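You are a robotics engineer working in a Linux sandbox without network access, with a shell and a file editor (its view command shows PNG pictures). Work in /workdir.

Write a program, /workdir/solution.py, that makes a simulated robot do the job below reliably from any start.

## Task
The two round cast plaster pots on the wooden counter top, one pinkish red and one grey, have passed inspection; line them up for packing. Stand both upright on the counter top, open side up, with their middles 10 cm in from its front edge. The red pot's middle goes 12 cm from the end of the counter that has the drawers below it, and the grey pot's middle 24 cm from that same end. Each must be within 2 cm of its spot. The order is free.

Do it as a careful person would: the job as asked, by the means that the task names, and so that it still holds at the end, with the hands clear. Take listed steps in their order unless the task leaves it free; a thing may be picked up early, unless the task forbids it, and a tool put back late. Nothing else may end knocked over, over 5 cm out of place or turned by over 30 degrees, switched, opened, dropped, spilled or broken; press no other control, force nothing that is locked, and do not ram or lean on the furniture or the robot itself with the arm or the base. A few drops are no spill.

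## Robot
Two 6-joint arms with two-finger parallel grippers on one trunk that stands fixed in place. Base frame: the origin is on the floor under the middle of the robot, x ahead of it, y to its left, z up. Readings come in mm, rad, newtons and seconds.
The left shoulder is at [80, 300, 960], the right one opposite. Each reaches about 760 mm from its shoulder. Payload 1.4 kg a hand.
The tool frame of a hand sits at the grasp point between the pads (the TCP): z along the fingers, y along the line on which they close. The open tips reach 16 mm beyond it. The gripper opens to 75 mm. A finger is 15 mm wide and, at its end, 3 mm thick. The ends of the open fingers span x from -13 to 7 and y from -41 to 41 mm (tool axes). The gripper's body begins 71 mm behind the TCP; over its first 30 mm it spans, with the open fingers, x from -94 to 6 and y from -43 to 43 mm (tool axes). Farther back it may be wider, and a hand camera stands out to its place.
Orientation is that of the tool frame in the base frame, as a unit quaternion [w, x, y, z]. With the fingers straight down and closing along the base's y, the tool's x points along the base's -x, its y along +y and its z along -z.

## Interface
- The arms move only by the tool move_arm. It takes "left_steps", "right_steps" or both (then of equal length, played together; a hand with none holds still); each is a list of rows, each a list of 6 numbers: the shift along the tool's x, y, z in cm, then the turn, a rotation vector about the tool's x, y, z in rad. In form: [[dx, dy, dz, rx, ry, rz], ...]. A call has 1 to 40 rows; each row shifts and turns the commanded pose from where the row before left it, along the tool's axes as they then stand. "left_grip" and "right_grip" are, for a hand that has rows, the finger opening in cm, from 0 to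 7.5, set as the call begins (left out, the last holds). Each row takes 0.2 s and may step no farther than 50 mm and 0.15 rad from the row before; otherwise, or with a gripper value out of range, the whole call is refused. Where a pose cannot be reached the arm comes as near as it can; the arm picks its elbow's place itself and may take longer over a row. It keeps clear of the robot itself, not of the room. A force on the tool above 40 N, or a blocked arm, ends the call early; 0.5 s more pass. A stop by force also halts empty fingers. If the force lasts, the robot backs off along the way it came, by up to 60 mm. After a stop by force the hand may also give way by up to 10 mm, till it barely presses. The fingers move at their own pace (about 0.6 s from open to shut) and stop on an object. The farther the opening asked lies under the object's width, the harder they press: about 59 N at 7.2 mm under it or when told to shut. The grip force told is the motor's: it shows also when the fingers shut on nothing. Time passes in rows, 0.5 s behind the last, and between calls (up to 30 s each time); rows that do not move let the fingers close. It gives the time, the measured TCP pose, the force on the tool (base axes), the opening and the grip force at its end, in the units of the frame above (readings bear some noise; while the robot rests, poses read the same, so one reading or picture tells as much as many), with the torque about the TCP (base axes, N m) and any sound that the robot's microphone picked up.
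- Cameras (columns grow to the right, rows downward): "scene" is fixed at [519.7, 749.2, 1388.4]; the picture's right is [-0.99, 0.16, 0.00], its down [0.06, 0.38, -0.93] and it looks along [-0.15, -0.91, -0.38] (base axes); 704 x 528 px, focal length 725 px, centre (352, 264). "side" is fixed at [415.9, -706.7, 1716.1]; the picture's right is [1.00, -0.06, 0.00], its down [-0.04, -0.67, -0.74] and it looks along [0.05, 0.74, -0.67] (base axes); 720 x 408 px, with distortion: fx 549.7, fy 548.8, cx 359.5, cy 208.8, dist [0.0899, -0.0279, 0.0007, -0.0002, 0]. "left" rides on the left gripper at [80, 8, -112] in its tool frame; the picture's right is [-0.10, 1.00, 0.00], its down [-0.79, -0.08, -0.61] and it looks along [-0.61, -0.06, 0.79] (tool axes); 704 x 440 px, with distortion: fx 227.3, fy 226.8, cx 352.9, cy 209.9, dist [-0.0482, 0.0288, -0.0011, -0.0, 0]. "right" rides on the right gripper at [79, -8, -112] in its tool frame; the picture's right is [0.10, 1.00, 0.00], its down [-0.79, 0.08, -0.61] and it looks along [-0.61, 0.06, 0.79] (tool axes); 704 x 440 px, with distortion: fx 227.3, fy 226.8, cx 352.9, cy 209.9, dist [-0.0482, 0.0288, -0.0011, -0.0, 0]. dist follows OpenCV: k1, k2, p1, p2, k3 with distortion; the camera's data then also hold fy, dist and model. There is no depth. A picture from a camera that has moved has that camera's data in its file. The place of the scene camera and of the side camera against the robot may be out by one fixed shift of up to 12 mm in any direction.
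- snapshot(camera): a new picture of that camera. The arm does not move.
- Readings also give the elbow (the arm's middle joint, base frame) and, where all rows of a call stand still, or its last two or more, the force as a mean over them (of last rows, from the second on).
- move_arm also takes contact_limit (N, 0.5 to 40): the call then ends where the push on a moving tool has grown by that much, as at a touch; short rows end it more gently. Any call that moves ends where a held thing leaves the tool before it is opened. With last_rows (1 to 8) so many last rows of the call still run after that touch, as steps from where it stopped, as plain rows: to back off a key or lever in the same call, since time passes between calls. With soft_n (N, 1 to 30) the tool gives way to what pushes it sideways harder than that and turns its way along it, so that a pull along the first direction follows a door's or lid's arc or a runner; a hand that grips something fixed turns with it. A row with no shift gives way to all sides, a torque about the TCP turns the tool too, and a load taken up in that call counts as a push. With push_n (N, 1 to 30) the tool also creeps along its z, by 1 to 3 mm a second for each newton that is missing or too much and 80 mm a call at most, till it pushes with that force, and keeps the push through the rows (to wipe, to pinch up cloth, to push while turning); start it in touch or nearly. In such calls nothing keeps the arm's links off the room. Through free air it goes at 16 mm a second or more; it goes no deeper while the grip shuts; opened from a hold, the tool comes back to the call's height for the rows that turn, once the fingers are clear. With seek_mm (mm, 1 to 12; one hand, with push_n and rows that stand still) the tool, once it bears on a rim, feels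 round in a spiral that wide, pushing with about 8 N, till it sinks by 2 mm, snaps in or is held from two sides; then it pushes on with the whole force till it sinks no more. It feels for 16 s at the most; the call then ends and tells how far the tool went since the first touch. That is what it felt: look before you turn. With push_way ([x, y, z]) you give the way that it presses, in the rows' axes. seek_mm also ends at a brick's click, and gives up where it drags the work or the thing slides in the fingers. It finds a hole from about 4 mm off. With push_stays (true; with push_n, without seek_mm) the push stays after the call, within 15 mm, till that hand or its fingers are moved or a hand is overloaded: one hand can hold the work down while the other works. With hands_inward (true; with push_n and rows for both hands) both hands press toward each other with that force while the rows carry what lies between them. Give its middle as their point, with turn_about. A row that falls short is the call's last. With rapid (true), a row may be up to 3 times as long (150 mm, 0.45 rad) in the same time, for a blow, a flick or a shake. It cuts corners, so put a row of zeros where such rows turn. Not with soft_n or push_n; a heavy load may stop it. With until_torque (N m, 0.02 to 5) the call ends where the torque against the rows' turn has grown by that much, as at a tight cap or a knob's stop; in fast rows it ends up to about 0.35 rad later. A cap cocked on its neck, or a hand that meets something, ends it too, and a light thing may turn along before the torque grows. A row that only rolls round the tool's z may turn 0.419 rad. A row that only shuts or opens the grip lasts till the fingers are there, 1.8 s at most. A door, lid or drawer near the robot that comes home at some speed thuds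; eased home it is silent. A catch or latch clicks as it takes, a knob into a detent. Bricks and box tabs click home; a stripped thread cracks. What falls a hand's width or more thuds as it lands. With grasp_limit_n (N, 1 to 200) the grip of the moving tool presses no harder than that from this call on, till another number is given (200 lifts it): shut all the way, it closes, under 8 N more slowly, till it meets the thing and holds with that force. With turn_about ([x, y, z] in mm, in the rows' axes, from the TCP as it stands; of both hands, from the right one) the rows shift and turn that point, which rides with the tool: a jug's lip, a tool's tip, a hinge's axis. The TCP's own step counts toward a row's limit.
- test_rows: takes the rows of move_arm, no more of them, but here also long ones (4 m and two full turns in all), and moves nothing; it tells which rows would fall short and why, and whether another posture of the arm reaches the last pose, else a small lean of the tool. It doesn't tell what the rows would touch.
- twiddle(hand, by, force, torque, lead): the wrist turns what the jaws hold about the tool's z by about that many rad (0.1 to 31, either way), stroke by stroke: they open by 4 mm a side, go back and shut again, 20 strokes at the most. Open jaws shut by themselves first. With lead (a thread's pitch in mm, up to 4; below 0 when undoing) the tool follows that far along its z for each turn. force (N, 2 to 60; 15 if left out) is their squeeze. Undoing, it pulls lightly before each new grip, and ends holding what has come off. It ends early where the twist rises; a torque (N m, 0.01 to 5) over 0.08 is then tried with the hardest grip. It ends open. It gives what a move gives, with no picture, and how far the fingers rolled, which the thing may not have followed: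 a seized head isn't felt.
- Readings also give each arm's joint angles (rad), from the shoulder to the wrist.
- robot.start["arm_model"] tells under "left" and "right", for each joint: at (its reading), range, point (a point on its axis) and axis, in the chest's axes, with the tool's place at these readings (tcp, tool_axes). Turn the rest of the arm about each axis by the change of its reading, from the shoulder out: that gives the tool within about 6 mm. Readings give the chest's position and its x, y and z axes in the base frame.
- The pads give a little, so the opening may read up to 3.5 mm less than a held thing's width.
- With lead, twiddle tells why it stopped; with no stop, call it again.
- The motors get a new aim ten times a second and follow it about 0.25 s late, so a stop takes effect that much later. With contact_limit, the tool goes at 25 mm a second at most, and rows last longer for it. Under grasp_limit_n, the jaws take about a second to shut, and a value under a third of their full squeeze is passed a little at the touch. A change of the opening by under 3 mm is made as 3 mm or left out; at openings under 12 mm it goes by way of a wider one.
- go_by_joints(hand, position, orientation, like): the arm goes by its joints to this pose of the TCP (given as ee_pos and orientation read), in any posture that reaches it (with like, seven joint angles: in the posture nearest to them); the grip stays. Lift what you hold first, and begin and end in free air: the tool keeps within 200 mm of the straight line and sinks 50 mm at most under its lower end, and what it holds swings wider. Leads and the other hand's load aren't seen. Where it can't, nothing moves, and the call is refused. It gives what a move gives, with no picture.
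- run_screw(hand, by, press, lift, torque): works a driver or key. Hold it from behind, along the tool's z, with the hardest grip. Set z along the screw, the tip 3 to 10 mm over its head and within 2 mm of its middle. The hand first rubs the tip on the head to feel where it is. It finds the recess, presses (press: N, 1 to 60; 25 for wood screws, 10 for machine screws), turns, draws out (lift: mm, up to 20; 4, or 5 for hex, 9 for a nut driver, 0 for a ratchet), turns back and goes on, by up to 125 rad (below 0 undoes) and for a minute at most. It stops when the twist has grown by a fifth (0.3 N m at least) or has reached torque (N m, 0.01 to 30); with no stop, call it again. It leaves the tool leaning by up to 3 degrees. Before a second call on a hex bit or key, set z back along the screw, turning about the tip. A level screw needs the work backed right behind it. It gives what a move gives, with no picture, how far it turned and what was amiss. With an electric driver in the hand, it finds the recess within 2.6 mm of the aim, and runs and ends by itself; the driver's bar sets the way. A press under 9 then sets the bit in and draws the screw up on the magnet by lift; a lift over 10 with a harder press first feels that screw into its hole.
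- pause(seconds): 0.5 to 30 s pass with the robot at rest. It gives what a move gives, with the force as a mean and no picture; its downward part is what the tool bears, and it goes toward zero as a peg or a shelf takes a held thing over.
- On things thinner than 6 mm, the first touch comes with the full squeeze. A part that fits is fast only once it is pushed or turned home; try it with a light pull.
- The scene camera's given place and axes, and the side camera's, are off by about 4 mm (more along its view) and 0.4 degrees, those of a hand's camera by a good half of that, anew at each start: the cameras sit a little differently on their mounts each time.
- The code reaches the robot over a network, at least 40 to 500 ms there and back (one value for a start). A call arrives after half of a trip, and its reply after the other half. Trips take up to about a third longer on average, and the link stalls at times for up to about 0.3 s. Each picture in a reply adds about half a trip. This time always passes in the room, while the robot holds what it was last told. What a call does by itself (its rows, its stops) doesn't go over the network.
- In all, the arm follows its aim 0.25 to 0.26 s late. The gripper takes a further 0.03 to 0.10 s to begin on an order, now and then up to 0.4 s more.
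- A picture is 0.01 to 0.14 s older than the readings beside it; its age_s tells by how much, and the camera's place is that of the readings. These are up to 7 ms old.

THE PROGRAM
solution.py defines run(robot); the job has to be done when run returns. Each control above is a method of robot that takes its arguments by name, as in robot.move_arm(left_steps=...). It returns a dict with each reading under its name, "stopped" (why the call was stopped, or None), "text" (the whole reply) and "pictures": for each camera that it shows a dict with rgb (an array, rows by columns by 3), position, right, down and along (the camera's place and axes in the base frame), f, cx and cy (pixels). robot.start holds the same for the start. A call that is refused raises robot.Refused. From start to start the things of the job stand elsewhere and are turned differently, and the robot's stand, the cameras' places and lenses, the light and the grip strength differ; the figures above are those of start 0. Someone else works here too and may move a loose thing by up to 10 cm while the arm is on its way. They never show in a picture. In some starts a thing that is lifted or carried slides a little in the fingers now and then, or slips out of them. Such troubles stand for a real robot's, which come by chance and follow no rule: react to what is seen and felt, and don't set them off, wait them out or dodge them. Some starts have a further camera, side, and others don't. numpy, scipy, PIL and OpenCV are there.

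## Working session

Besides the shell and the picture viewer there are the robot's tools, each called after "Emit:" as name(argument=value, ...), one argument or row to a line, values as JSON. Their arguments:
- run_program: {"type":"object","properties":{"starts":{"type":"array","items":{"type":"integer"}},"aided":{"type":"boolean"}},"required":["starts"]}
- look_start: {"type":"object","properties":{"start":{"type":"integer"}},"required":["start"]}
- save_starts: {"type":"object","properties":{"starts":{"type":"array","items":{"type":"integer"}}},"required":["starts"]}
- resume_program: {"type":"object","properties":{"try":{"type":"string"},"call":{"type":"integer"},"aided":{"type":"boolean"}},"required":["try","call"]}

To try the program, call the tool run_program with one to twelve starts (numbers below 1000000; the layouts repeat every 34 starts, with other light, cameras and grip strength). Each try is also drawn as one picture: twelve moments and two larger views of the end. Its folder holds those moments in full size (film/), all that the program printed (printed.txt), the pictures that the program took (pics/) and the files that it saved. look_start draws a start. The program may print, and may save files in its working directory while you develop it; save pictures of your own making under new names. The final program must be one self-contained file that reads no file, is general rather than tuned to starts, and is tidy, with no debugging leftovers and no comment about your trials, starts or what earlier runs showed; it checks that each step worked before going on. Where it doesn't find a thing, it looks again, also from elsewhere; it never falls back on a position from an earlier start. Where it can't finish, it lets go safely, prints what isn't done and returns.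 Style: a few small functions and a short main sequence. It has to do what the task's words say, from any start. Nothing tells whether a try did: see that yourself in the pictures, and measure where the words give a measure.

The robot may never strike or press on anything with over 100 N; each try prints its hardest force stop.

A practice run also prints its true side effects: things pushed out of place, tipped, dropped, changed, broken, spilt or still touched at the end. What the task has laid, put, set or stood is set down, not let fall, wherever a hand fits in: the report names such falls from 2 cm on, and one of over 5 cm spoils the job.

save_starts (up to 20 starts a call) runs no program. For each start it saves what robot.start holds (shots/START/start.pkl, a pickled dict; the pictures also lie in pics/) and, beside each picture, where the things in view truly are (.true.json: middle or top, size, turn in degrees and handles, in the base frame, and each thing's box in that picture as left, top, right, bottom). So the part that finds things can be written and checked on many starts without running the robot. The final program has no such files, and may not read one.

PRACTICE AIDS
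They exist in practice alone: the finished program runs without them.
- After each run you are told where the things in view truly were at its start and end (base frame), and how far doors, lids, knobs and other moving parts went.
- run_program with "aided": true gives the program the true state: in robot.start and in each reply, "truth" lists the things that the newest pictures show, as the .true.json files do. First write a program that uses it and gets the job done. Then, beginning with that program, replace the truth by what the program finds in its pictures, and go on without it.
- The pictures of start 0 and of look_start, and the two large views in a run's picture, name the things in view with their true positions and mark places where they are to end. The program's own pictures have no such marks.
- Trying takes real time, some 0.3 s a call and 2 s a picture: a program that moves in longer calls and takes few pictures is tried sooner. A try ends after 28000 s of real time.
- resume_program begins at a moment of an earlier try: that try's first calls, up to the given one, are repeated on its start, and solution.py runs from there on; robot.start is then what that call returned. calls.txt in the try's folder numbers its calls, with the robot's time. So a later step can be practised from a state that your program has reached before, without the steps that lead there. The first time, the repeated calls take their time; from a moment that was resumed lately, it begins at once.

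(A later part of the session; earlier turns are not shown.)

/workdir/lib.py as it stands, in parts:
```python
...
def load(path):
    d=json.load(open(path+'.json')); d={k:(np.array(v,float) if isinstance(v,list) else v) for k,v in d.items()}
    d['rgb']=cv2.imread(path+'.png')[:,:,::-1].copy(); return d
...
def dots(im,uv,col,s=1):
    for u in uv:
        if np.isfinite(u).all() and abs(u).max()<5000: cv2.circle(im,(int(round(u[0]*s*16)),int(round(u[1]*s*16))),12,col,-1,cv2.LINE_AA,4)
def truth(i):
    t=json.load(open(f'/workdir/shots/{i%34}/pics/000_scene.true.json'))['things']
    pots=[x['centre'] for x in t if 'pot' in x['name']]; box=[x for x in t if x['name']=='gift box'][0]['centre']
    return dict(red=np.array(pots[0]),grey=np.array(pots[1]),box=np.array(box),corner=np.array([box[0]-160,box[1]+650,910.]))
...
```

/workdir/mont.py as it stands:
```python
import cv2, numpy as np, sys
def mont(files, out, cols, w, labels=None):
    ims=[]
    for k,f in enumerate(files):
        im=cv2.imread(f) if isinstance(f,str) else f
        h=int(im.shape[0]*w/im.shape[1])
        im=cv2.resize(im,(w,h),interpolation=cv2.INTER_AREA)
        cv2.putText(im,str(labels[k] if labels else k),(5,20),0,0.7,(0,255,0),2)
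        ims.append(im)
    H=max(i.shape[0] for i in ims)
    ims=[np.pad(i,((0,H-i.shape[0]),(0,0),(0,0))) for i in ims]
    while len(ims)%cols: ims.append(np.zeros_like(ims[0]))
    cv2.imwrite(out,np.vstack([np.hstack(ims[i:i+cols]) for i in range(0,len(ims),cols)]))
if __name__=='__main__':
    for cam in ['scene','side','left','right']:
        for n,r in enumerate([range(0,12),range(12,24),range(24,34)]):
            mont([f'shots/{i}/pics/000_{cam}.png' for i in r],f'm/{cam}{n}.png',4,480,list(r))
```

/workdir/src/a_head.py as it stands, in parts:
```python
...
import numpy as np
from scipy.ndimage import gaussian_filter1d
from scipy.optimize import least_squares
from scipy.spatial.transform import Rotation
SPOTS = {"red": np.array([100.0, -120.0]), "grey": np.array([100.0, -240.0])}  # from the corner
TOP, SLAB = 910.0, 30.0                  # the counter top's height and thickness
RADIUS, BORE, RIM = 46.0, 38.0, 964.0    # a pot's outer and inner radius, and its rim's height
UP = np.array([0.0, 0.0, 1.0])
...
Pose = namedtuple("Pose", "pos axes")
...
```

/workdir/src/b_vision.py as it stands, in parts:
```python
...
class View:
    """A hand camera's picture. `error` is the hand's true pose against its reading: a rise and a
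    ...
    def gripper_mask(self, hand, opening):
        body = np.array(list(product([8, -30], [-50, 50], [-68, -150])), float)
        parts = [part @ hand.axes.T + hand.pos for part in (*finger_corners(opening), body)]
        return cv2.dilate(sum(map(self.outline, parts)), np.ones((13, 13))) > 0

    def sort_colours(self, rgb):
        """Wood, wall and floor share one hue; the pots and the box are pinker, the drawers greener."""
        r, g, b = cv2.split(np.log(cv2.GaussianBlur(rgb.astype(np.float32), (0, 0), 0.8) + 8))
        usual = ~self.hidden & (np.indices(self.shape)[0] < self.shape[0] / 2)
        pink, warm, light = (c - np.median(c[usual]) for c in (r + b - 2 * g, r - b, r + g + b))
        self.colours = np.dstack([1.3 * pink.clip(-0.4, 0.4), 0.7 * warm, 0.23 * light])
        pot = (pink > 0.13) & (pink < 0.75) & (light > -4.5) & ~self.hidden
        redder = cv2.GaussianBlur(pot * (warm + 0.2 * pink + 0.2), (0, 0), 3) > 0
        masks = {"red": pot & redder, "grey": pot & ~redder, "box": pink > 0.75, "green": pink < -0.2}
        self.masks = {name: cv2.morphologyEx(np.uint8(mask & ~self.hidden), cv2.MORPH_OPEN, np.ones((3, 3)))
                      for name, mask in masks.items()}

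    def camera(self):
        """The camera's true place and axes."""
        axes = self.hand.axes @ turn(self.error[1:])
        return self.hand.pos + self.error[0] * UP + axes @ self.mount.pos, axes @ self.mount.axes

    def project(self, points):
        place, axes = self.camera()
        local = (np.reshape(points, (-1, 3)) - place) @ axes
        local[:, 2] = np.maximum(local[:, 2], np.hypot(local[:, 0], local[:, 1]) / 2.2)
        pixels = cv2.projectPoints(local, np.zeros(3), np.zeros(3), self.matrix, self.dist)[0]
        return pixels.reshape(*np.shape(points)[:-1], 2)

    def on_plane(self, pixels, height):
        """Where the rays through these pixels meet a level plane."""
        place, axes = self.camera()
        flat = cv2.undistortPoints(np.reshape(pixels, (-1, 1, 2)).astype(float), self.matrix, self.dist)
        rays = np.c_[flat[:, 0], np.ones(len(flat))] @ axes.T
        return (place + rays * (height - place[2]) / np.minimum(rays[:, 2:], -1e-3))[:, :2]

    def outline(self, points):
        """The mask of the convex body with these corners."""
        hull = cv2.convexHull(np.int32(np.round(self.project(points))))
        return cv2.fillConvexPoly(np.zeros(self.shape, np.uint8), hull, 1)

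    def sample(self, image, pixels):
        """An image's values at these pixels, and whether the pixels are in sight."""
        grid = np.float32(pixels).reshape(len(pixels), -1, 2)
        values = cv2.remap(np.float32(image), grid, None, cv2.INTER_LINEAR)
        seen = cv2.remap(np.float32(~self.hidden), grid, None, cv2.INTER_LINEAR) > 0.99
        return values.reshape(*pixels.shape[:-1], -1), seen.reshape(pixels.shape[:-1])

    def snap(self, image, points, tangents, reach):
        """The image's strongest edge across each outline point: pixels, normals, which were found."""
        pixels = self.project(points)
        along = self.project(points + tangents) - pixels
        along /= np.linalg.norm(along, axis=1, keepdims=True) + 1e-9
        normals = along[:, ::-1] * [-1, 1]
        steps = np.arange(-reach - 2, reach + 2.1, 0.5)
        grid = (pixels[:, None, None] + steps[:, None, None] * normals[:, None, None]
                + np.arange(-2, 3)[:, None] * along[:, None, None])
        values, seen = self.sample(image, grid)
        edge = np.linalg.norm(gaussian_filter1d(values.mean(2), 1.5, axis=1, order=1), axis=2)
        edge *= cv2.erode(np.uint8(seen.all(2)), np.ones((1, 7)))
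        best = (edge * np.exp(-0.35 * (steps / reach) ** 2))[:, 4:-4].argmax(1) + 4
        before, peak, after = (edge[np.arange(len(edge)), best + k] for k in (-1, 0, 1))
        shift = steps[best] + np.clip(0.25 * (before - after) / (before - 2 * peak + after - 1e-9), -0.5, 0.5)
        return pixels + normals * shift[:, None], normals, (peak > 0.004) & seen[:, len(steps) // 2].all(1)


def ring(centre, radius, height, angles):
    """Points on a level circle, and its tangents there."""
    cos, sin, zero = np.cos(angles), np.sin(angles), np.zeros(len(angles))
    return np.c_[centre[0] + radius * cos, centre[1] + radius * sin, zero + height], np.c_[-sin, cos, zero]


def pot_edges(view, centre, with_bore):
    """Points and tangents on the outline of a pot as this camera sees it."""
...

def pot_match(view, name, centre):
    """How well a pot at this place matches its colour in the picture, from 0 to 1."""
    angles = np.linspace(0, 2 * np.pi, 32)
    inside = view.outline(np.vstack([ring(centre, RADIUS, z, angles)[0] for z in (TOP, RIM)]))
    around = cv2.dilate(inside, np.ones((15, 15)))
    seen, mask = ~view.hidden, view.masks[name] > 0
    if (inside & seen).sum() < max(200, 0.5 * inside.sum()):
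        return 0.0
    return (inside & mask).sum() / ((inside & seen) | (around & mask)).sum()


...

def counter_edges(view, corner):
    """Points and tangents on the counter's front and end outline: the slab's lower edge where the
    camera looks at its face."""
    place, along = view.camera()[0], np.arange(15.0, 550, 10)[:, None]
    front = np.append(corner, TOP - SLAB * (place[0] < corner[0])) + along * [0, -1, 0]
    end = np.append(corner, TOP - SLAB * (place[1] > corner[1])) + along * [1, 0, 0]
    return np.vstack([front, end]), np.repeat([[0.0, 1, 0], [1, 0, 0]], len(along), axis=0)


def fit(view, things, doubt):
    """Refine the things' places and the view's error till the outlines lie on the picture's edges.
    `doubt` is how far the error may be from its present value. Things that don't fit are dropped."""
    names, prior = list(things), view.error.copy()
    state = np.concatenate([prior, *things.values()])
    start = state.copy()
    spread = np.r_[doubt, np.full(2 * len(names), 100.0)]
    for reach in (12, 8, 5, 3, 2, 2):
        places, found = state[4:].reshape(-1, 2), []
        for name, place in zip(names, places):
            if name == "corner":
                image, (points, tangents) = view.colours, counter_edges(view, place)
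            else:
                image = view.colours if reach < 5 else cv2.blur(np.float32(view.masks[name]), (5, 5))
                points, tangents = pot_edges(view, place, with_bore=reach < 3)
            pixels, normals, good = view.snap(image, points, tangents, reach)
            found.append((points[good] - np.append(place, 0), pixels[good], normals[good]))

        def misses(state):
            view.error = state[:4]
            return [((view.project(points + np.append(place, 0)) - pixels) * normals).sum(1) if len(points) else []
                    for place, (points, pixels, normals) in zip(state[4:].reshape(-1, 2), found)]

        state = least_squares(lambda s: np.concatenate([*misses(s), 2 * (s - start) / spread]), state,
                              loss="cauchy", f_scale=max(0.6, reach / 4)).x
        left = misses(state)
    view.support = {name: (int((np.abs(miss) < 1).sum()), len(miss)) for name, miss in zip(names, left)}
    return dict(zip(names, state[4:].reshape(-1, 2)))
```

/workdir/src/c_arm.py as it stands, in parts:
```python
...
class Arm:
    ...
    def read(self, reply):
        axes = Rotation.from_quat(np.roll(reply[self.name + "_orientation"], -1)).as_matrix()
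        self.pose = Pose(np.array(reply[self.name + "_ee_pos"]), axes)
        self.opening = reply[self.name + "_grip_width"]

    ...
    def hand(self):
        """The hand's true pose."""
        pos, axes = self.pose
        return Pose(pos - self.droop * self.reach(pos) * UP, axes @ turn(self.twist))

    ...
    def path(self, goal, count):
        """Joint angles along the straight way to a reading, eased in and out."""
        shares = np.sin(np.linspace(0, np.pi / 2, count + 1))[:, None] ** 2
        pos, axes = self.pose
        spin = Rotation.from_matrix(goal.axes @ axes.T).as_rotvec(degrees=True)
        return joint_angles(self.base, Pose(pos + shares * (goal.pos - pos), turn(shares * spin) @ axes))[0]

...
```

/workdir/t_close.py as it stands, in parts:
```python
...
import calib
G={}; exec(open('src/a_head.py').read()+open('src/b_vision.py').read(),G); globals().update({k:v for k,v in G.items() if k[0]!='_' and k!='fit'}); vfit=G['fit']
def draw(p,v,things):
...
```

Emit:
run_program(
  starts=[34,37,40,42,43,44,50,52,66],
  aided=true,
)

```text
start 34: the program ran to its end; ended at 35 s after 14 calls; force stops 0; side effects: none; picture: runs/006_start34/film.png
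truly, at the start (base frame, mm): candle pot middle [636.0, 90.0, 937.0], turned 27.0 degrees; candle pot middle [674.0, -140.0, 937.0], turned 6.0 degrees; box lid middle [490.0, -350.0, 1007.0], turned -82.0 degrees; gift box middle [490.0, -350.0, 958.0], turned -82.0 degrees; left hot plate heat dial middle [443.0, -735.0, 953.0], turned to 210.0 degrees (shut 210.0, open 0.0); saucepan middle [523.0, -688.0, 1062.0], turned 145.0 degrees
truly, at the end (base frame, mm): candle pot middle [636.0, 90.0, 937.0], turned 27.0 degrees; candle pot middle [674.0, -140.0, 937.0], turned 6.0 degrees; box lid middle [490.0, -350.0, 1007.0], turned -82.0 degrees; gift box middle [490.0, -350.0, 958.0], turned -82.0 degrees; left hot plate heat dial middle [443.0, -735.0, 953.0], turned to 210.0 degrees (shut 210.0, open 0.0)
truly, parts that move: left hot plate heat dial turns from 210 (shut) to 0 (open) degrees: 210 at the start, 210 to 210 on the way, 210 at the end

start 37: the program ran to its end; ended at 38 s after 14 calls; force stops 0; side effects: none; picture: runs/006_start37/film.png
truly, at the start (base frame, mm): candle pot middle [750.0, -127.0, 937.0], turned 61.0 degrees; candle pot middle [547.0, -116.0, 937.0], turned 166.0 degrees; gift box middle [540.0, -400.0, 958.0], turned -82.0 degrees; box lid middle [540.0, -400.0, 1007.0], turned -82.0 degrees; top stock counter drawer middle [627.0, -79.0, 778.0], slid to 0.0 (shut 0.0, open 475.0)
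truly, at the end (base frame, mm): candle pot middle [750.0, -127.0, 937.0], turned 61.0 degrees; candle pot middle [547.0, -116.0, 937.0], turned 166.0 degrees; box lid middle [540.0, -400.0, 1007.0], turned -82.0 degrees; gift box middle [540.0, -400.0, 958.0], turned -82.0 degrees
truly, parts that move: top stock counter drawer slides from 0 (shut) to 475 (open) mm: 0 at the start, 0 to 0 on the way, 0 at the end

start 40: the program ran to its end; ended at 39 s after 14 calls; force stops 0; side effects: none; picture: runs/006_start40/film.png
truly, at the start (base frame, mm): candle pot middle [735.0, 70.0, 937.0], turned 65.0 degrees; candle pot middle [555.0, -112.0, 937.0], turned -81.0 degrees; gift box middle [640.0, -350.0, 958.0], turned -82.0 degrees; box lid middle [640.0, -350.0, 1007.0], turned -82.0 degrees; top stock counter drawer middle [727.0, -29.0, 778.0], slid to 0.0 (shut 0.0, open 475.0)
truly, at the end (base frame, mm): candle pot middle [735.0, 70.0, 937.0], turned 65.0 degrees; candle pot middle [555.0, -112.0, 937.0], turned -81.0 degrees; box lid middle [640.0, -350.0, 1007.0], turned -82.0 degrees; gift box middle [640.0, -350.0, 958.0], turned -82.0 degrees
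truly, parts that move: top stock counter drawer slides from 0 (shut) to 475 (open) mm: 0 at the start, 0 to 0 on the way, 0 at the end

start 42: the program ran to its end; ended at 40 s after 14 calls; force stops 0; side effects: none; picture: runs/006_start42/film.png
truly, at the start (base frame, mm): candle pot middle [641.0, -47.0, 937.0], turned 29.0 degrees; candle pot middle [501.0, -180.0, 937.0], turned -95.0 degrees; gift box middle [540.0, -450.0, 958.0], turned -82.0 degrees; box lid middle [540.0, -450.0, 1007.0], turned -82.0 degrees; top stock counter drawer middle [627.0, -129.0, 778.0], slid to 0.0 (shut 0.0, open 475.0); second stock counter drawer middle [627.0, -129.0, 634.0], slid to 0.0 (shut 0.0, open 475.0)
truly, at the end (base frame, mm): candle pot middle [641.0, -47.0, 937.0], turned 29.0 degrees; candle pot middle [501.0, -180.0, 937.0], turned -95.0 degrees; box lid middle [540.0, -450.0, 1007.0], turned -82.0 degrees; gift box middle [540.0, -450.0, 958.0], turned -82.0 degrees
truly, parts that move: top stock counter drawer slides from 0 (shut) to 475 (open) mm: 0 at the start, 0 to 0 on the way, 0 at the end; second stock counter drawer slides from 0 (shut) to 475 (open) mm: 0 at the start, 0 to 0 on the way, 0 at the end

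start 43: the program ran to its end; ended at 37 s after 14 calls; force stops 0; side effects: none; picture: runs/006_start43/film.png
truly, at the start (base frame, mm): candle pot middle [662.0, 55.0, 937.0], turned 80.0 degrees; candle pot middle [467.0, -106.0, 937.0], turned 159.0 degrees; gift box middle [540.0, -300.0, 958.0], turned -82.0 degrees; box lid middle [540.0, -300.0, 1007.0], turned -82.0 degrees; left hot plate heat dial middle [493.0, -685.0, 953.0], turned to 210.0 degrees (shut 210.0, open 0.0); top stock counter drawer middle [627.0, 21.0, 778.0], slid to 0.0 (shut 0.0, open 475.0)
truly, at the end (base frame, mm): candle pot middle [662.0, 55.0, 937.0], turned 80.0 degrees; candle pot middle [467.0, -106.0, 937.0], turned 159.0 degrees; box lid middle [540.0, -300.0, 1007.0], turned -82.0 degrees; gift box middle [540.0, -300.0, 958.0], turned -82.0 degrees; left hot plate heat dial middle [493.0, -685.0, 953.0], turned to 210.0 degrees (shut 210.0, open 0.0)
truly, parts that move: left hot plate heat dial turns from 210 (shut) to 0 (open) degrees: 210 at the start, 210 to 210 on the way, 210 at the end; top stock counter drawer slides from 0 (shut) to 475 (open) mm: 0 at the start, 0 to 0 on the way, 0 at the end

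start 44: the program ran to its end; ended at 40 s after 14 calls; force stops 0; side effects: none; picture: runs/006_start44/film.png
truly, at the start (base frame, mm): candle pot middle [739.0, 115.0, 937.0], turned -59.0 degrees; candle pot middle [432.0, -124.0, 937.0], turned -90.0 degrees; box lid middle [490.0, -300.0, 1007.0], turned -82.0 degrees; gift box middle [490.0, -300.0, 958.0], turned -82.0 degrees; left hot plate heat dial middle [443.0, -685.0, 953.0], turned to 210.0 degrees (shut 210.0, open 0.0); saucepan middle [523.0, -638.0, 1062.0], turned 145.0 degrees
truly, at the end (base frame, mm): candle pot middle [739.0, 115.0, 937.0], turned -59.0 degrees; candle pot middle [432.0, -124.0, 937.0], turned -90.0 degrees; box lid middle [490.0, -300.0, 1007.0], turned -82.0 degrees; gift box middle [490.0, -300.0, 958.0], turned -82.0 degrees; left hot plate heat dial middle [443.0, -685.0, 953.0], turned to 210.0 degrees (shut 210.0, open 0.0); saucepan middle [523.0, -638.0, 1062.0], turned 145.0 degrees
truly, parts that move: left hot plate heat dial turns from 210 (shut) to 0 (open) degrees: 210 at the start, 210 to 210 on the way, 210 at the end

start 50: the program ran to its end; ended at 35 s after 14 calls; force stops 0; side effects: none; picture: runs/006_start50/film.png
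truly, at the start (base frame, mm): candle pot middle [665.0, -107.0, 937.0], turned 91.0 degrees; candle pot middle [516.0, -246.0, 937.0], turned 117.0 degrees; box lid middle [490.0, -400.0, 1007.0], turned -82.0 degrees; gift box middle [490.0, -400.0, 958.0], turned -82.0 degrees; left hot plate heat dial middle [443.0, -785.0, 953.0], turned to 210.0 degrees (shut 210.0, open 0.0)
truly, at the end (base frame, mm): candle pot middle [665.0, -107.0, 937.0], turned 91.0 degrees; candle pot middle [516.0, -246.0, 937.0], turned 117.0 degrees; box lid middle [490.0, -400.0, 1007.0], turned -82.0 degrees; gift box middle [490.0, -400.0, 958.0], turned -82.0 degrees
truly, parts that move: left hot plate heat dial turns from 210 (shut) to 0 (open) degrees: 210 at the start, 210 to 210 on the way, 210 at the end

start 52: the program ran to its end; ended at 41 s after 14 calls; force stops 0; side effects: none; picture: runs/006_start52/film.png
truly, at the start (base frame, mm): candle pot middle [735.0, -115.0, 937.0], turned 67.0 degrees; candle pot middle [610.0, -109.0, 937.0], turned -83.0 degrees; gift box middle [540.0, -350.0, 958.0], turned -82.0 degrees; box lid middle [540.0, -350.0, 1007.0], turned -82.0 degrees; top stock counter drawer middle [627.0, -29.0, 778.0], slid to 0.0 (shut 0.0, open 475.0)
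truly, at the end (base frame, mm): candle pot middle [735.0, -115.0, 937.0], turned 67.0 degrees; candle pot middle [610.0, -109.0, 937.0], turned -83.0 degrees; box lid middle [540.0, -350.0, 1007.0], turned -82.0 degrees; gift box middle [540.0, -350.0, 958.0], turned -82.0 degrees; left hot plate heat dial middle [493.0, -735.0, 953.0], turned to 210.0 degrees (shut 210.0, open 0.0)
truly, parts that move: top stock counter drawer slides from 0 (shut) to 475 (open) mm: 0 at the start, 0 to 0 on the way, 0 at the end; left hot plate heat dial turns from 210 (shut) to 0 (open) degrees: 210 at the start, 210 to 210 on the way, 210 at the end

start 66: the program ran to its end; ended at 40 s after 14 calls; force stops 0; side effects: none; picture: runs/006_start66/film.png
truly, at the start (base frame, mm): candle pot middle [618.0, 0.0, 937.0], turned -42.0 degrees; candle pot middle [555.0, -141.0, 937.0], turned 84.0 degrees; gift box middle [540.0, -450.0, 958.0], turned -82.0 degrees; box lid middle [540.0, -450.0, 1007.0], turned -82.0 degrees; top stock counter drawer middle [627.0, -129.0, 778.0], slid to 0.0 (shut 0.0, open 475.0); second stock counter drawer middle [627.0, -129.0, 634.0], slid to 0.0 (shut 0.0, open 475.0)
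truly, at the end (base frame, mm): candle pot middle [618.0, 0.0, 937.0], turned -42.0 degrees; candle pot middle [555.0, -141.0, 937.0], turned 84.0 degrees; box lid middle [540.0, -450.0, 1007.0], turned -82.0 degrees; gift box middle [540.0, -450.0, 958.0], turned -82.0 degrees
truly, parts that move: top stock counter drawer slides from 0 (shut) to 475 (open) mm: 0 at the start, 0 to 0 on the way, 0 at the end; second stock counter drawer slides from 0 (shut) to 475 (open) mm: 0 at the start, 0 to 0 on the way, 0 at the end
```

```bash
cd /workdir; cat > L.py <<'E'
import sys,glob,time,os
from lib import *
from mont import mont
for f in sorted(glob.glob('/workdir/src/*.py')): exec(open(f).read())
np.set_printoptions(suppress=True, precision=1, linewidth=200)
def log(run): return pickle.load(open(f'/workdir/runs/{run}/log.pkl','rb'))
def looks(run): return [l for l in log(run) if l[0]=='look']
def view_of(l,err=None): return View(l[2]['pic'],Pose(*l[3]),l[4],l[5] if err is None else err)
def num(run): return int(run.split('start')[1].split('_')[0])
def runs(pre): return sorted([os.path.basename(d) for d in glob.glob(f'/workdir/runs/{pre}*')],key=lambda r:(r[:3],num(r)))
def draw(l,v,things):
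    im=l[2]['pic']['rgb'][:,:,::-1].copy()
    for k,c in things.items():
        if c is None: continue
        P=counter_edges(v,c)[0] if k=='corner' else pot_edges(v,c,True)[0]
        dots(im,v.project(P),(0,255,0) if k!='corner' else (255,0,0))
    return im
E
python3 - <<'E'
from L import *
ims=[];lab=[]
for run in runs('006'):
    for l in looks(run): ims.append(l[2]['pic']['rgb'][:330,:,::-1].copy()); lab.append(run[9:]+l[1][0])
    print(run,[tuple(np.round(l[4][0]-l[2][0]).astype(int).tolist()) for l in log(run) if l[0]=='move'][4:])
mont(ims,'m/o.png',4,480,lab)
E
```

```text
006_start34 [(0, 0, 0), (-1, 0, 0), (1, 2, 1), (-1, -1, -1), (1, 1, 1), (0, 0, 0)]
006_start37 [(-2, 0, -2), (2, -1, 2), (1, 1, 2), (0, 0, 2), (0, 3, 2), (0, -1, 2)]
006_start40 [(-1, 1, 0), (-2, 0, 1), (2, -1, 0), (-2, 0, 2), (0, -2, 0), (-1, -2, -1)]
006_start42 [(-3, 1, 0), (-1, 0, 0), (-1, 1, 1), (-1, 0, 2), (0, 1, 0), (-1, 0, 1)]
006_start43 [(-3, 0, 1), (-1, 0, -1), (1, 0, 0), (-2, -2, -1), (1, 3, 1), (0, 0, 0)]
006_start44 [(-1, 1, 0), (1, -2, 0), (2, -1, 0), (-1, 0, -1), (0, 0, 0), (0, 0, 1)]
006_start50 [(-1, 2, 0), (-1, -1, 0), (1, 1, 0), (0, -1, -1), (0, 1, 0), (0, -1, -1)]
006_start52 [(-1, 1, 1), (1, -1, 1), (0, 1, 3), (-2, -2, -1), (1, 2, 1), (0, 0, 0)]
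006_start66 [(0, 1, 3), (-3, 2, -1), (1, 2, 1), (1, -1, 1), (0, 0, 0), (-1, -3, -1)]
```

View /workdir/m/o.png

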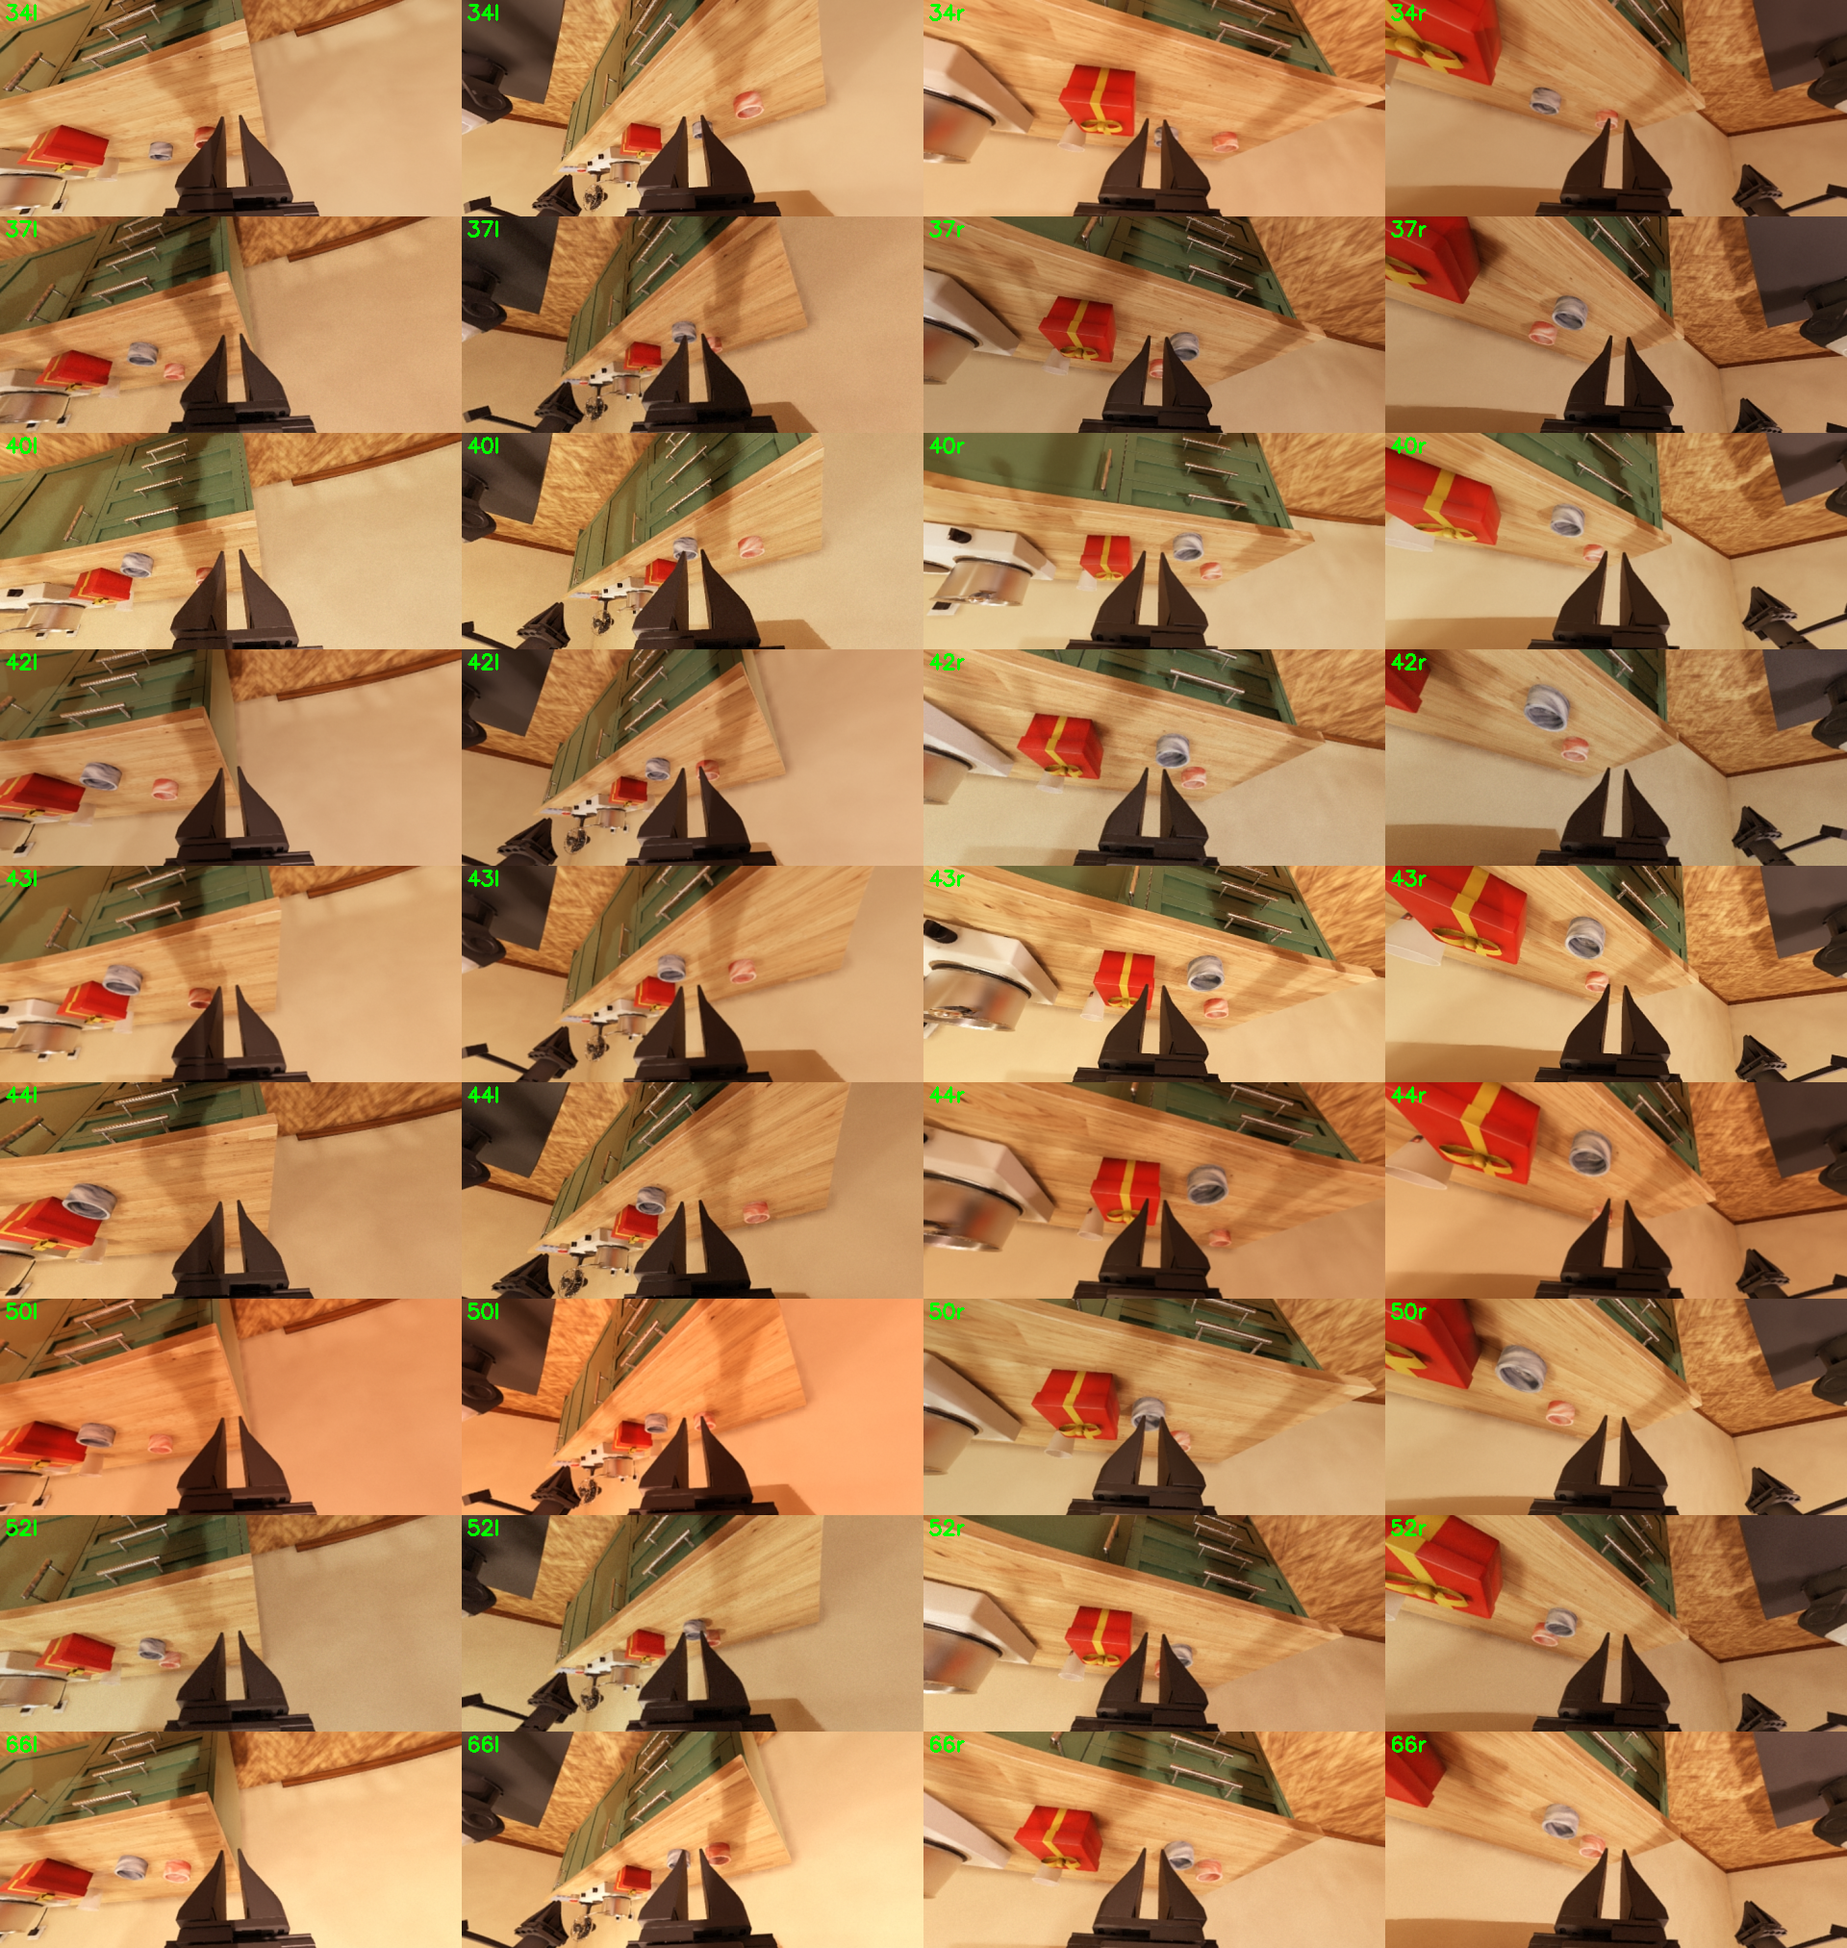

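```bash
cd /workdir; python3 - <<'E'
from L import *
ims=[];lab=[]
for run,k in (('006_start34',0),('006_start50',0),('006_start66',0),('006_start43',0)):
    l=looks(run)[k]; v=view_of(l); im=l[2]['pic']['rgb'][:,:,::-1].copy()
    print(run,np.median(im[60:150,200:300].reshape(-1,3),0)[::-1])
    f=np.uint8((v.colours*330+128).clip(0,255))
    m=im.copy()
    for kk,col in dict(red=(255,0,255),grey=(255,255,0),box=(255,0,0),green=(0,255,0)).items(): m[v.masks[kk]>0]=col
    m[v.hidden]=0
    ims+= [im[:290,:520],f[:290,:520],m[:290,:520]]; lab+=[run[9:],'','']
mont(ims,'m/o.png',3,600,lab)
E
```

```text
006_start34 [197. 134.  76.]
006_start50 [216. 119.  58.]
006_start66 [143. 118.  71.]
006_start43 [184. 116.  62.]
```

View /workdir/m/o.png

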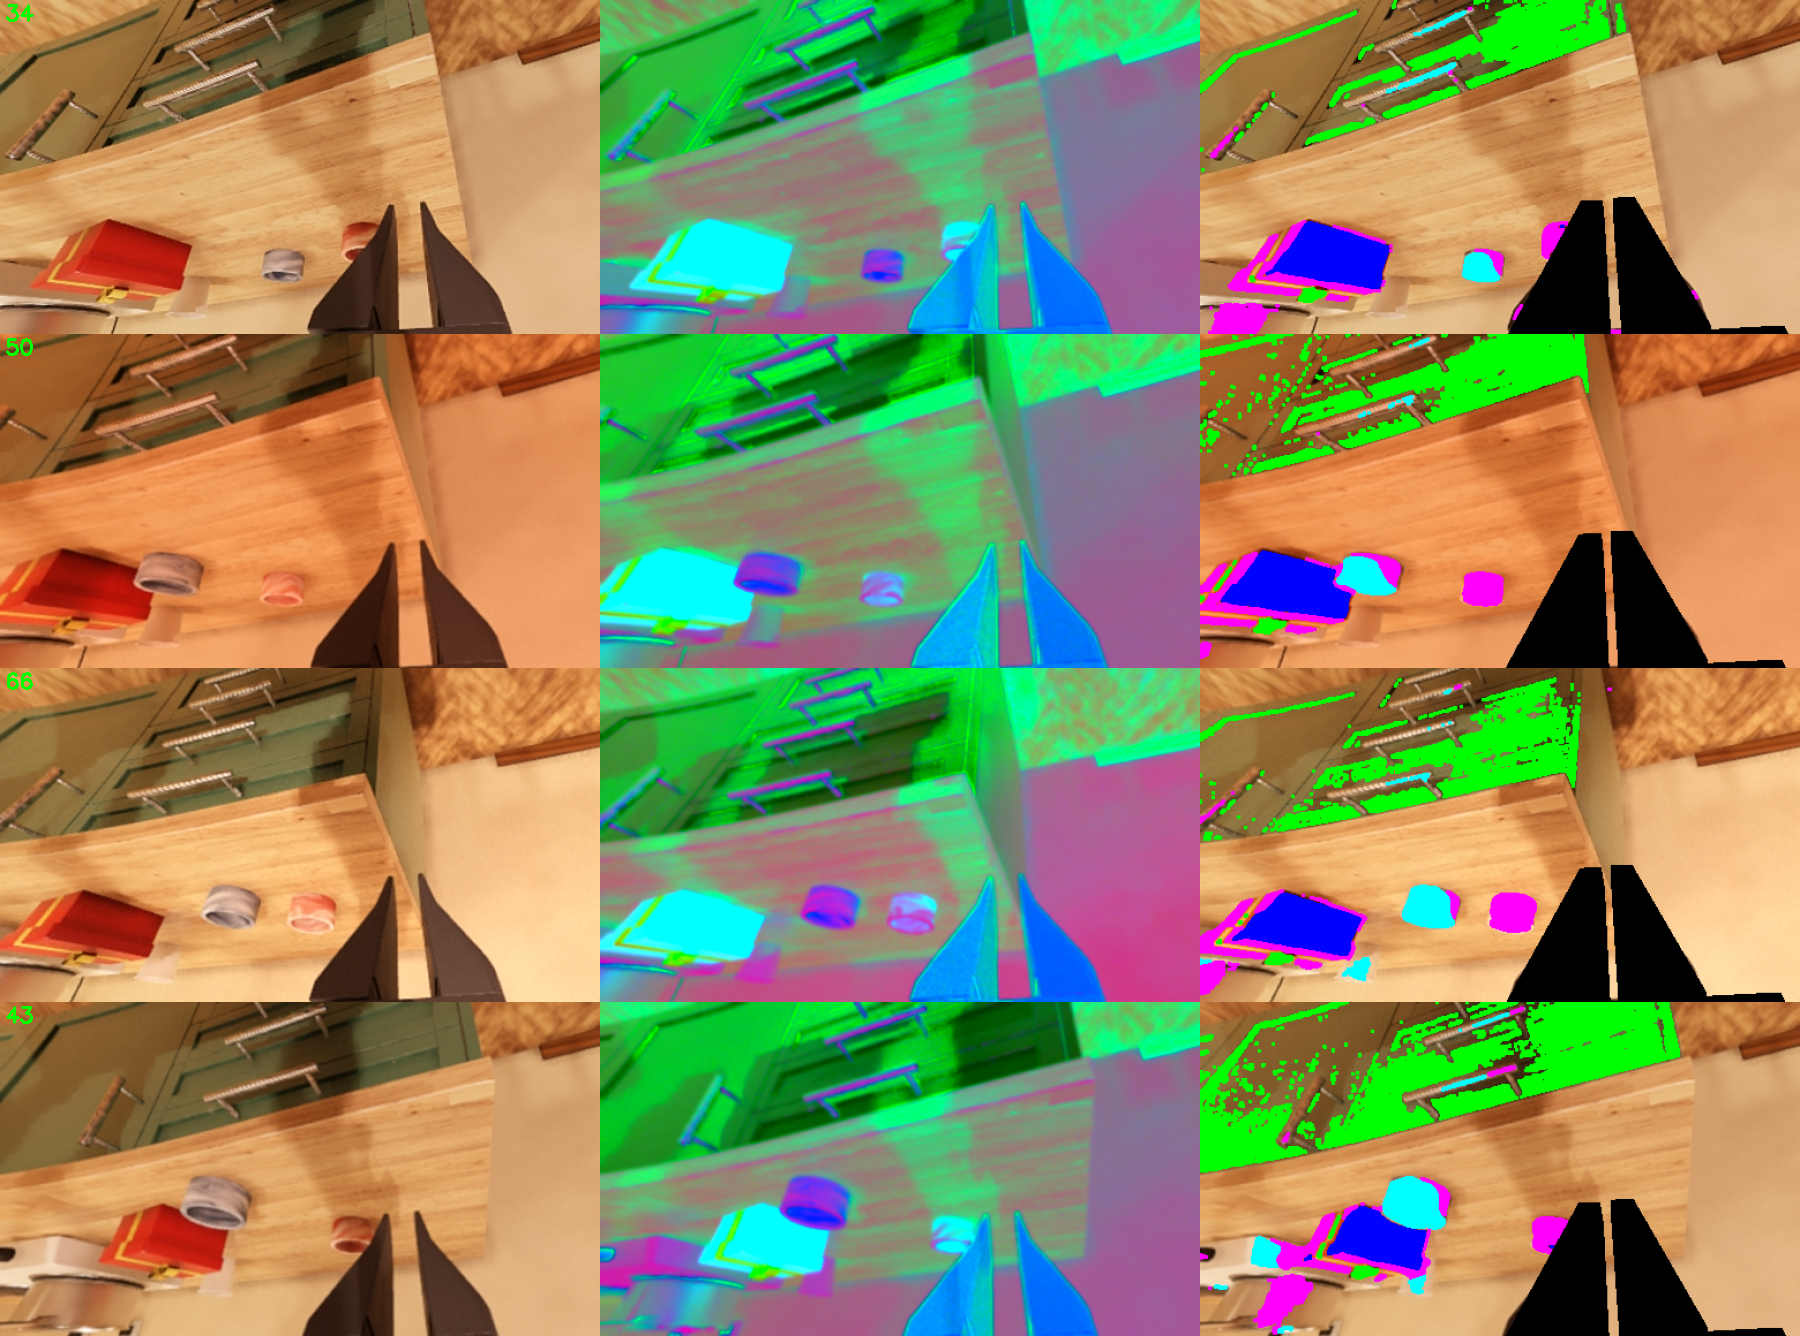

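```bash
cd /workdir; python3 - <<'E'
s=open('src/b_vision.py').read()
a=s.index("        pot = (pink > 0.13)"); b=s.index("    def camera(self)")
s=s[:a]+'''        pot = (pink > 0.13) & (pink < 0.75) & (light > -4.5) & ~self.hidden
        redder = cv2.GaussianBlur(pot * (warm + 0.2 * pink + 0.17), (0, 0), 3) > 0
        masks = {"red": pot & redder, "grey": pot & ~redder, "pot": pot, "box": (pink > 0.75) & ~self.hidden}
        self.masks = {name: cv2.morphologyEx(np.uint8(mask), cv2.MORPH_OPEN, np.ones((3, 3)))
                      for name, mask in masks.items()}

'''+s[b:]
s=s.replace("        body = np.array(list(product([8, -30], [-50, 50], [-68, -150])), float)","        body = np.array(list(product([8, -30], [-56, 56], [-66, -150])), float)")
s=s.replace("""        grid = np.float32(pixels).reshape(len(pixels), -1, 2)
""","""        grid = np.float32(pixels).reshape(len(pixels), -1, 2)
""")
a=s.index("def pot_match"); b=s.index("def counter_edges")
s=s[:a]+'''def pot_outline(view, centre):
    angles = np.linspace(0, 2 * np.pi, 32)
    return view.outline(np.vstack([ring(centre, RADIUS, z, angles)[0] for z in (TOP, RIM)])) > 0


def pot_match(view, name, centre):
    """How well a pot of this colour at this place matches the picture, from 0 to 1."""
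    inside = pot_outline(view, centre)
    around = (cv2.dilate(np.uint8(inside), np.ones((13, 13))) > 0) & ~inside
    seen, own, pot = (mask[inside].sum() for mask in (~view.hidden, view.masks[name], view.masks["pot"]))
    if seen < max(200, 0.55 * inside.sum()) or own < 0.45 * pot:
        return 0.0
    deep_red = view.masks["box"][inside].sum() if name == "red" else 0
    return (pot + min(deep_red, 0.3 * pot)) / (seen + view.masks[name][around].sum())


def spot_pot(view, name, leeway, guesses=()):
    """The place at which a pot's outline best covers its colour, or None. The hand may be about
    `leeway` higher or lower than thought."""
    unsure = view.hidden | (view.masks["box"] > 0)
    likeness = np.where(unsure, 0, view.masks[name] + view.masks["pot"] - 1.0)
    _, _, stats, middles = cv2.connectedComponentsWithStats(view.masks[name])
    largest = [middles[k] for k in np.argsort(-stats[:, 4])[1:6] if stats[k, 4] > 100]
    rise, results = view.error[0], [(0.55, view.error[0], None)]

    def misfit(state):
        view.error[0] = rise + state[2] * leeway / 15
        return (state[2] / 5) ** 2 - likeness[pot_outline(view, state[:2])].sum()

    for guess in [*guesses, *(view.on_plane(middle, (TOP + RIM) / 2)[0] for middle in largest)]:
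        if np.all((ZONE[0] < guess) & (guess < ZONE[1])):
            simplex = np.append(guess, 0) + 15 * np.eye(4, 3)
            state = minimize(misfit, simplex[3], method="Nelder-Mead",
                             options=dict(initial_simplex=simplex, xatol=1, fatol=5, maxfev=150)).x
            misfit(state)
            results.append((pot_match(view, name, state[:2]), view.error[0], state[:2]))
    _, view.error[0], place = max(results, key=lambda result: result[0])
    return place


def colour_change(view, points, blur):
    """The change of colour along the first axis of a grid of points."""
    values, seen = view.sample(view.colours, view.project(points))
    return gaussian_filter1d(values, blur, axis=0, order=1) * minimum_filter1d(seen, 4 * blur + 1, axis=0)[..., None]


def spot_corner(view):
    """Roughly where the counter's front edge meets the end with the drawers, or None. The front is
    where dark green gives way to wood; the end is the clearest line near where that stops."""
    def lines(offsets, lengths):
        across = offsets[:, None, None] + np.linspace(-0.15, 0.15, 31)[:, None] * (lengths - lengths.mean())
        return across, lengths + 0 * across

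    x, y = lines(np.arange(220.0, 620, 3), np.arange(-100.0, 200, 8))
    change = colour_change(view, np.stack([x, y, 0 * x + TOP - SLAB], -1), 2) @ [1, 0, 1]
    best = np.unravel_index(change.mean(2).argmax(), x.shape[:2])
    front, slope, contrast = view.project([x[best].mean(), y[best].mean(), TOP - SLAB]), np.polyfit(y[best], x[best], 1)[0], change[best].mean()
    view.error[1:] += np.degrees(slope) * UP @ view.hand.axes
    edge = view.on_plane(front, TOP - SLAB)[0, 0]

    x, y = np.meshgrid(edge + np.arange(-21.0, 22, 3), np.arange(0.0, 600, 3), indexing="ij")
    change = (colour_change(view, np.stack([x, y, 0 * x + TOP - SLAB], -1), 2) @ [1, 0, 1])[7]
    stop = y[0, np.cumsum(change - 0.4 * contrast).argmax()]

    y, x = lines(stop + np.arange(-30.0, 60, 1.5), edge + np.arange(10.0, 400, 6))
    height = TOP - SLAB * (view.camera()[0][1] > stop)
    change = np.linalg.norm(colour_change(view, np.stack([x, y, 0 * x + height], -1), 2).mean(2), axis=-1)
    best = np.unravel_index(change.argmax(), change.shape)
    view.debug = contrast, stop, change.max(), best[1]
    return np.array([edge, y[best].mean()]) if contrast > 0.02 else None


'''+s[b:]
s=s.replace('''    for reach in (12, 8, 5, 3, 2, 2):''','''    for reach in (6, 5, 4, 3, 2, 2):''')
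s=s.replace('''            if name == "corner":
                image, (points, tangents) = view.colours, counter_edges(view, place)
            else:
                image = view.colours if reach < 5 else cv2.blur(np.float32(view.masks[name]), (5, 5))
                points, tangents = pot_edges(view, place, with_bore=reach < 3)
            pixels, normals, good = view.snap(image, points, tangents, reach)
''','''            points, tangents = counter_edges(view, place) if name == "corner" else pot_edges(view, place, reach < 3)
            pixels, normals, good = view.snap(points, tangents, reach)
''').replace("def snap(self, image, points, tangents, reach)","def snap(self, points, tangents, reach)").replace("self.sample(image, grid)","self.sample(self.colours, grid)")
open('src/b_vision.py','w').write(s)
s=open('src/a_head.py').read()
s=s.replace("import gaussian_filter1d","import gaussian_filter1d, minimum_filter1d").replace("import least_squares","import least_squares, minimize")
s=s.replace("UP = np","ZONE = np.array([[300.0, -450.0], [950.0, 450.0]])  # where things in front of the robot are looked for\nUP = np")
open('src/a_head.py','w').write(s)
E
cat > t_sur.py <<'E'
from L import *
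ims=[];lab=[]
for run in runs(sys.argv[1]):
    T=truth(num(run))
    for l in [looks(run)[int(k)] for k in sys.argv[2]]:
        v=view_of(l); t0=time.time(); c=spot_corner(v)
        if c is None: print(run,'no corner',v.debug); continue
        th={'corner':c}; c0=c.copy()
        for n in SPOTS:
            p=spot_pot(v,n,1)
            if p is not None: th[n]=p
        th=fit(v,th,[10,4,4,4]); c=th['corner']
        print(run[9:],'c0',c0-c,'c',c-T['corner'][:2],'dbg',np.round(v.debug[0],3),int(v.debug[1]-c0[1]),np.round(v.debug[2],3),v.debug[3],'err',v.error,[(n[0],(th[n]-c-(T[n]-T['corner'])[:2]).round().tolist(),round(float(pot_match(v,n,th[n])),2)) for n in SPOTS if n in th],list(v.support.values()),round(time.time()-t0,1))
        ims.append(draw(l,v,th)[:280]); lab.append(run[9:])
mont(ims,'m/o.png',3,620,lab)
E
python3 t_sur.py 006 01
```

```text
34 c0 [  2.3 -11.2] c [-1.7 -0.8] dbg 0.152 3 0.032 13 err [ 0.9 -0.1  0.6  3.6] [('g', [12.0, -8.0], 0.91)] [(104, 108), (82, 100)] 0.3
34 c0 [ 2.8 -4. ] c [  -6.2 -183.5] dbg 0.106 22 0.009 8 err [ 9.9 -0.1  2.8  3.5] [('r', [9.0, 183.0], 0.95)] [(71, 91), (88, 100)] 0.4
37 c0 [-2.8 -8.3] c [ 0.5 -3.2] dbg 0.14 4 0.019 13 err [5.2 0.4 0.5 2.6] [('r', [14.0, -10.0], 0.93), ('g', [10.0, -10.0], 0.91)] [(75, 77), (88, 100), (89, 100)] 0.5
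37 c0 [ -8.2 -11.1] c [ 3.1 -6.4] dbg 0.149 -55 0.009 13 err [ 2.5 -0.2 -0.1  2.9] [('g', [11.0, -9.0], 0.85)] [(97, 102), (35, 39)] 0.4
40 c0 [ 2.3 -1.4] c [-15.5  -0.1] dbg 0.13 -1 0.012 16 err [ 1.8 -0.   0.5  0.5] [('g', [11.0, -5.0], 0.96)] [(81, 83), (76, 100)] 0.3
40 c0 [-7.  -7.9] c [-9.1  3.4] dbg 0.132 -16 0.019 14 err [-0.1 -0.4 -0.3  0.9] [('r', [17.0, -2.0], 0.94)] [(101, 108), (88, 100)] 0.2
42 c0 [-0.1 -0.4] c [-1.2 -1.6] dbg 0.141 17 0.027 14 err [ 2.9 -1.   0.7 -2.3] [('r', [10.0, -5.0], 0.92), ('g', [8.0, -7.0], 0.93)] [(77, 83), (84, 100), (87, 100)] 0.4
42 c0 [ -8.6 -26.1] c [11.6 34.6] dbg 0.155 -10 0.024 11 err [21.8 -4.3  2.6 -2.4] [('g', [11.0, -33.0], 0.88)] [(107, 108), (87, 100)] 0.4
43 c0 [-14.    2.7] c [-5.1  1.3] dbg 0.139 0 0.016 16 err [11.4  1.  -1.2  0.1] [('r', [3.0, 14.0], 0.8), ('g', [8.0, -4.0], 0.95)] [(101, 108), (24, 45), (78, 100)] 0.6
43 c0 [-15.7  10.7] c [   2.8 -197.2] dbg 0.137 19 0.003 0 err [18.3 -1.2 -0.  -0. ] [('r', [11.0, 219.0], 0.94), ('g', [8.0, 212.0], 0.96)] [(64, 75), (89, 100), (72, 85)] 0.5
44 c0 [32.   7.7] c [-2.9  2.3] dbg 0.165 -20 0.017 18 err [-0.3 -0.9  6.7 -3. ] [('g', [6.0, -6.0], 0.95)] [(88, 94), (79, 100)] 0.5
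44 c0 [ 35.7 -29.3] c [  -5.7 -146.7] dbg 0.15 -8 0.004 9 err [-2.5 -0.9  7.5 -3.2] [('g', [7.0, 134.0], 0.94)] [(71, 84), (81, 100)] 0.5
50 c0 [ -2.9 -10.4] c [0.2 0.4] dbg 0.149 0 0.02 14 err [ 1.7 -1.3 -0.8  2. ] [('r', [9.0, -7.0], 0.88), ('g', [6.0, -4.0], 0.9)] [(78, 79), (86, 100), (89, 100)] 0.6
50 c0 [  1.4 -18. ] c [  -7.4 -122.5] dbg 0.11 19 0.005 1 err [46.5 -1.2  5.1  0.8] [('g', [8.0, 118.0], 0.93)] [(70, 76), (77, 97)] 0.3
52 c0 [-17.    1.5] c [ 1.  -1.5] dbg 0.137 0 0.033 15 err [ 2.5 -0.  -3.1  0.2] [('r', [26.0, -16.0], 0.91), ('g', [15.0, -10.0], 0.89)] [(106, 107), (71, 100), (92, 100)] 0.4
52 c0 [ 0.3 -5.9] c [ -15.3 -108.1] dbg 0.142 -12 0.003 13 err [ 0.  -1.5  0.8 -0.5] [] [(72, 89)] 0.2
66 c0 [14.8 -1.8] c [0.5 1.3] dbg 0.137 4 0.025 13 err [ 0.9  0.3  3.1 -1.3] [('r', [12.0, -7.0], 0.9), ('g', [10.0, -8.0], 0.94)] [(77, 79), (96, 100), (92, 100)] 0.3
66 c0 [ 11.5 -33.2] c [ 8.4 38.7] dbg 0.139 -13 0.02 10 err [-32.9  -5.6   0.4   0.2] [('r', [24.0, -24.0], 0.92)] [(107, 108), (43, 53)] 0.3
```

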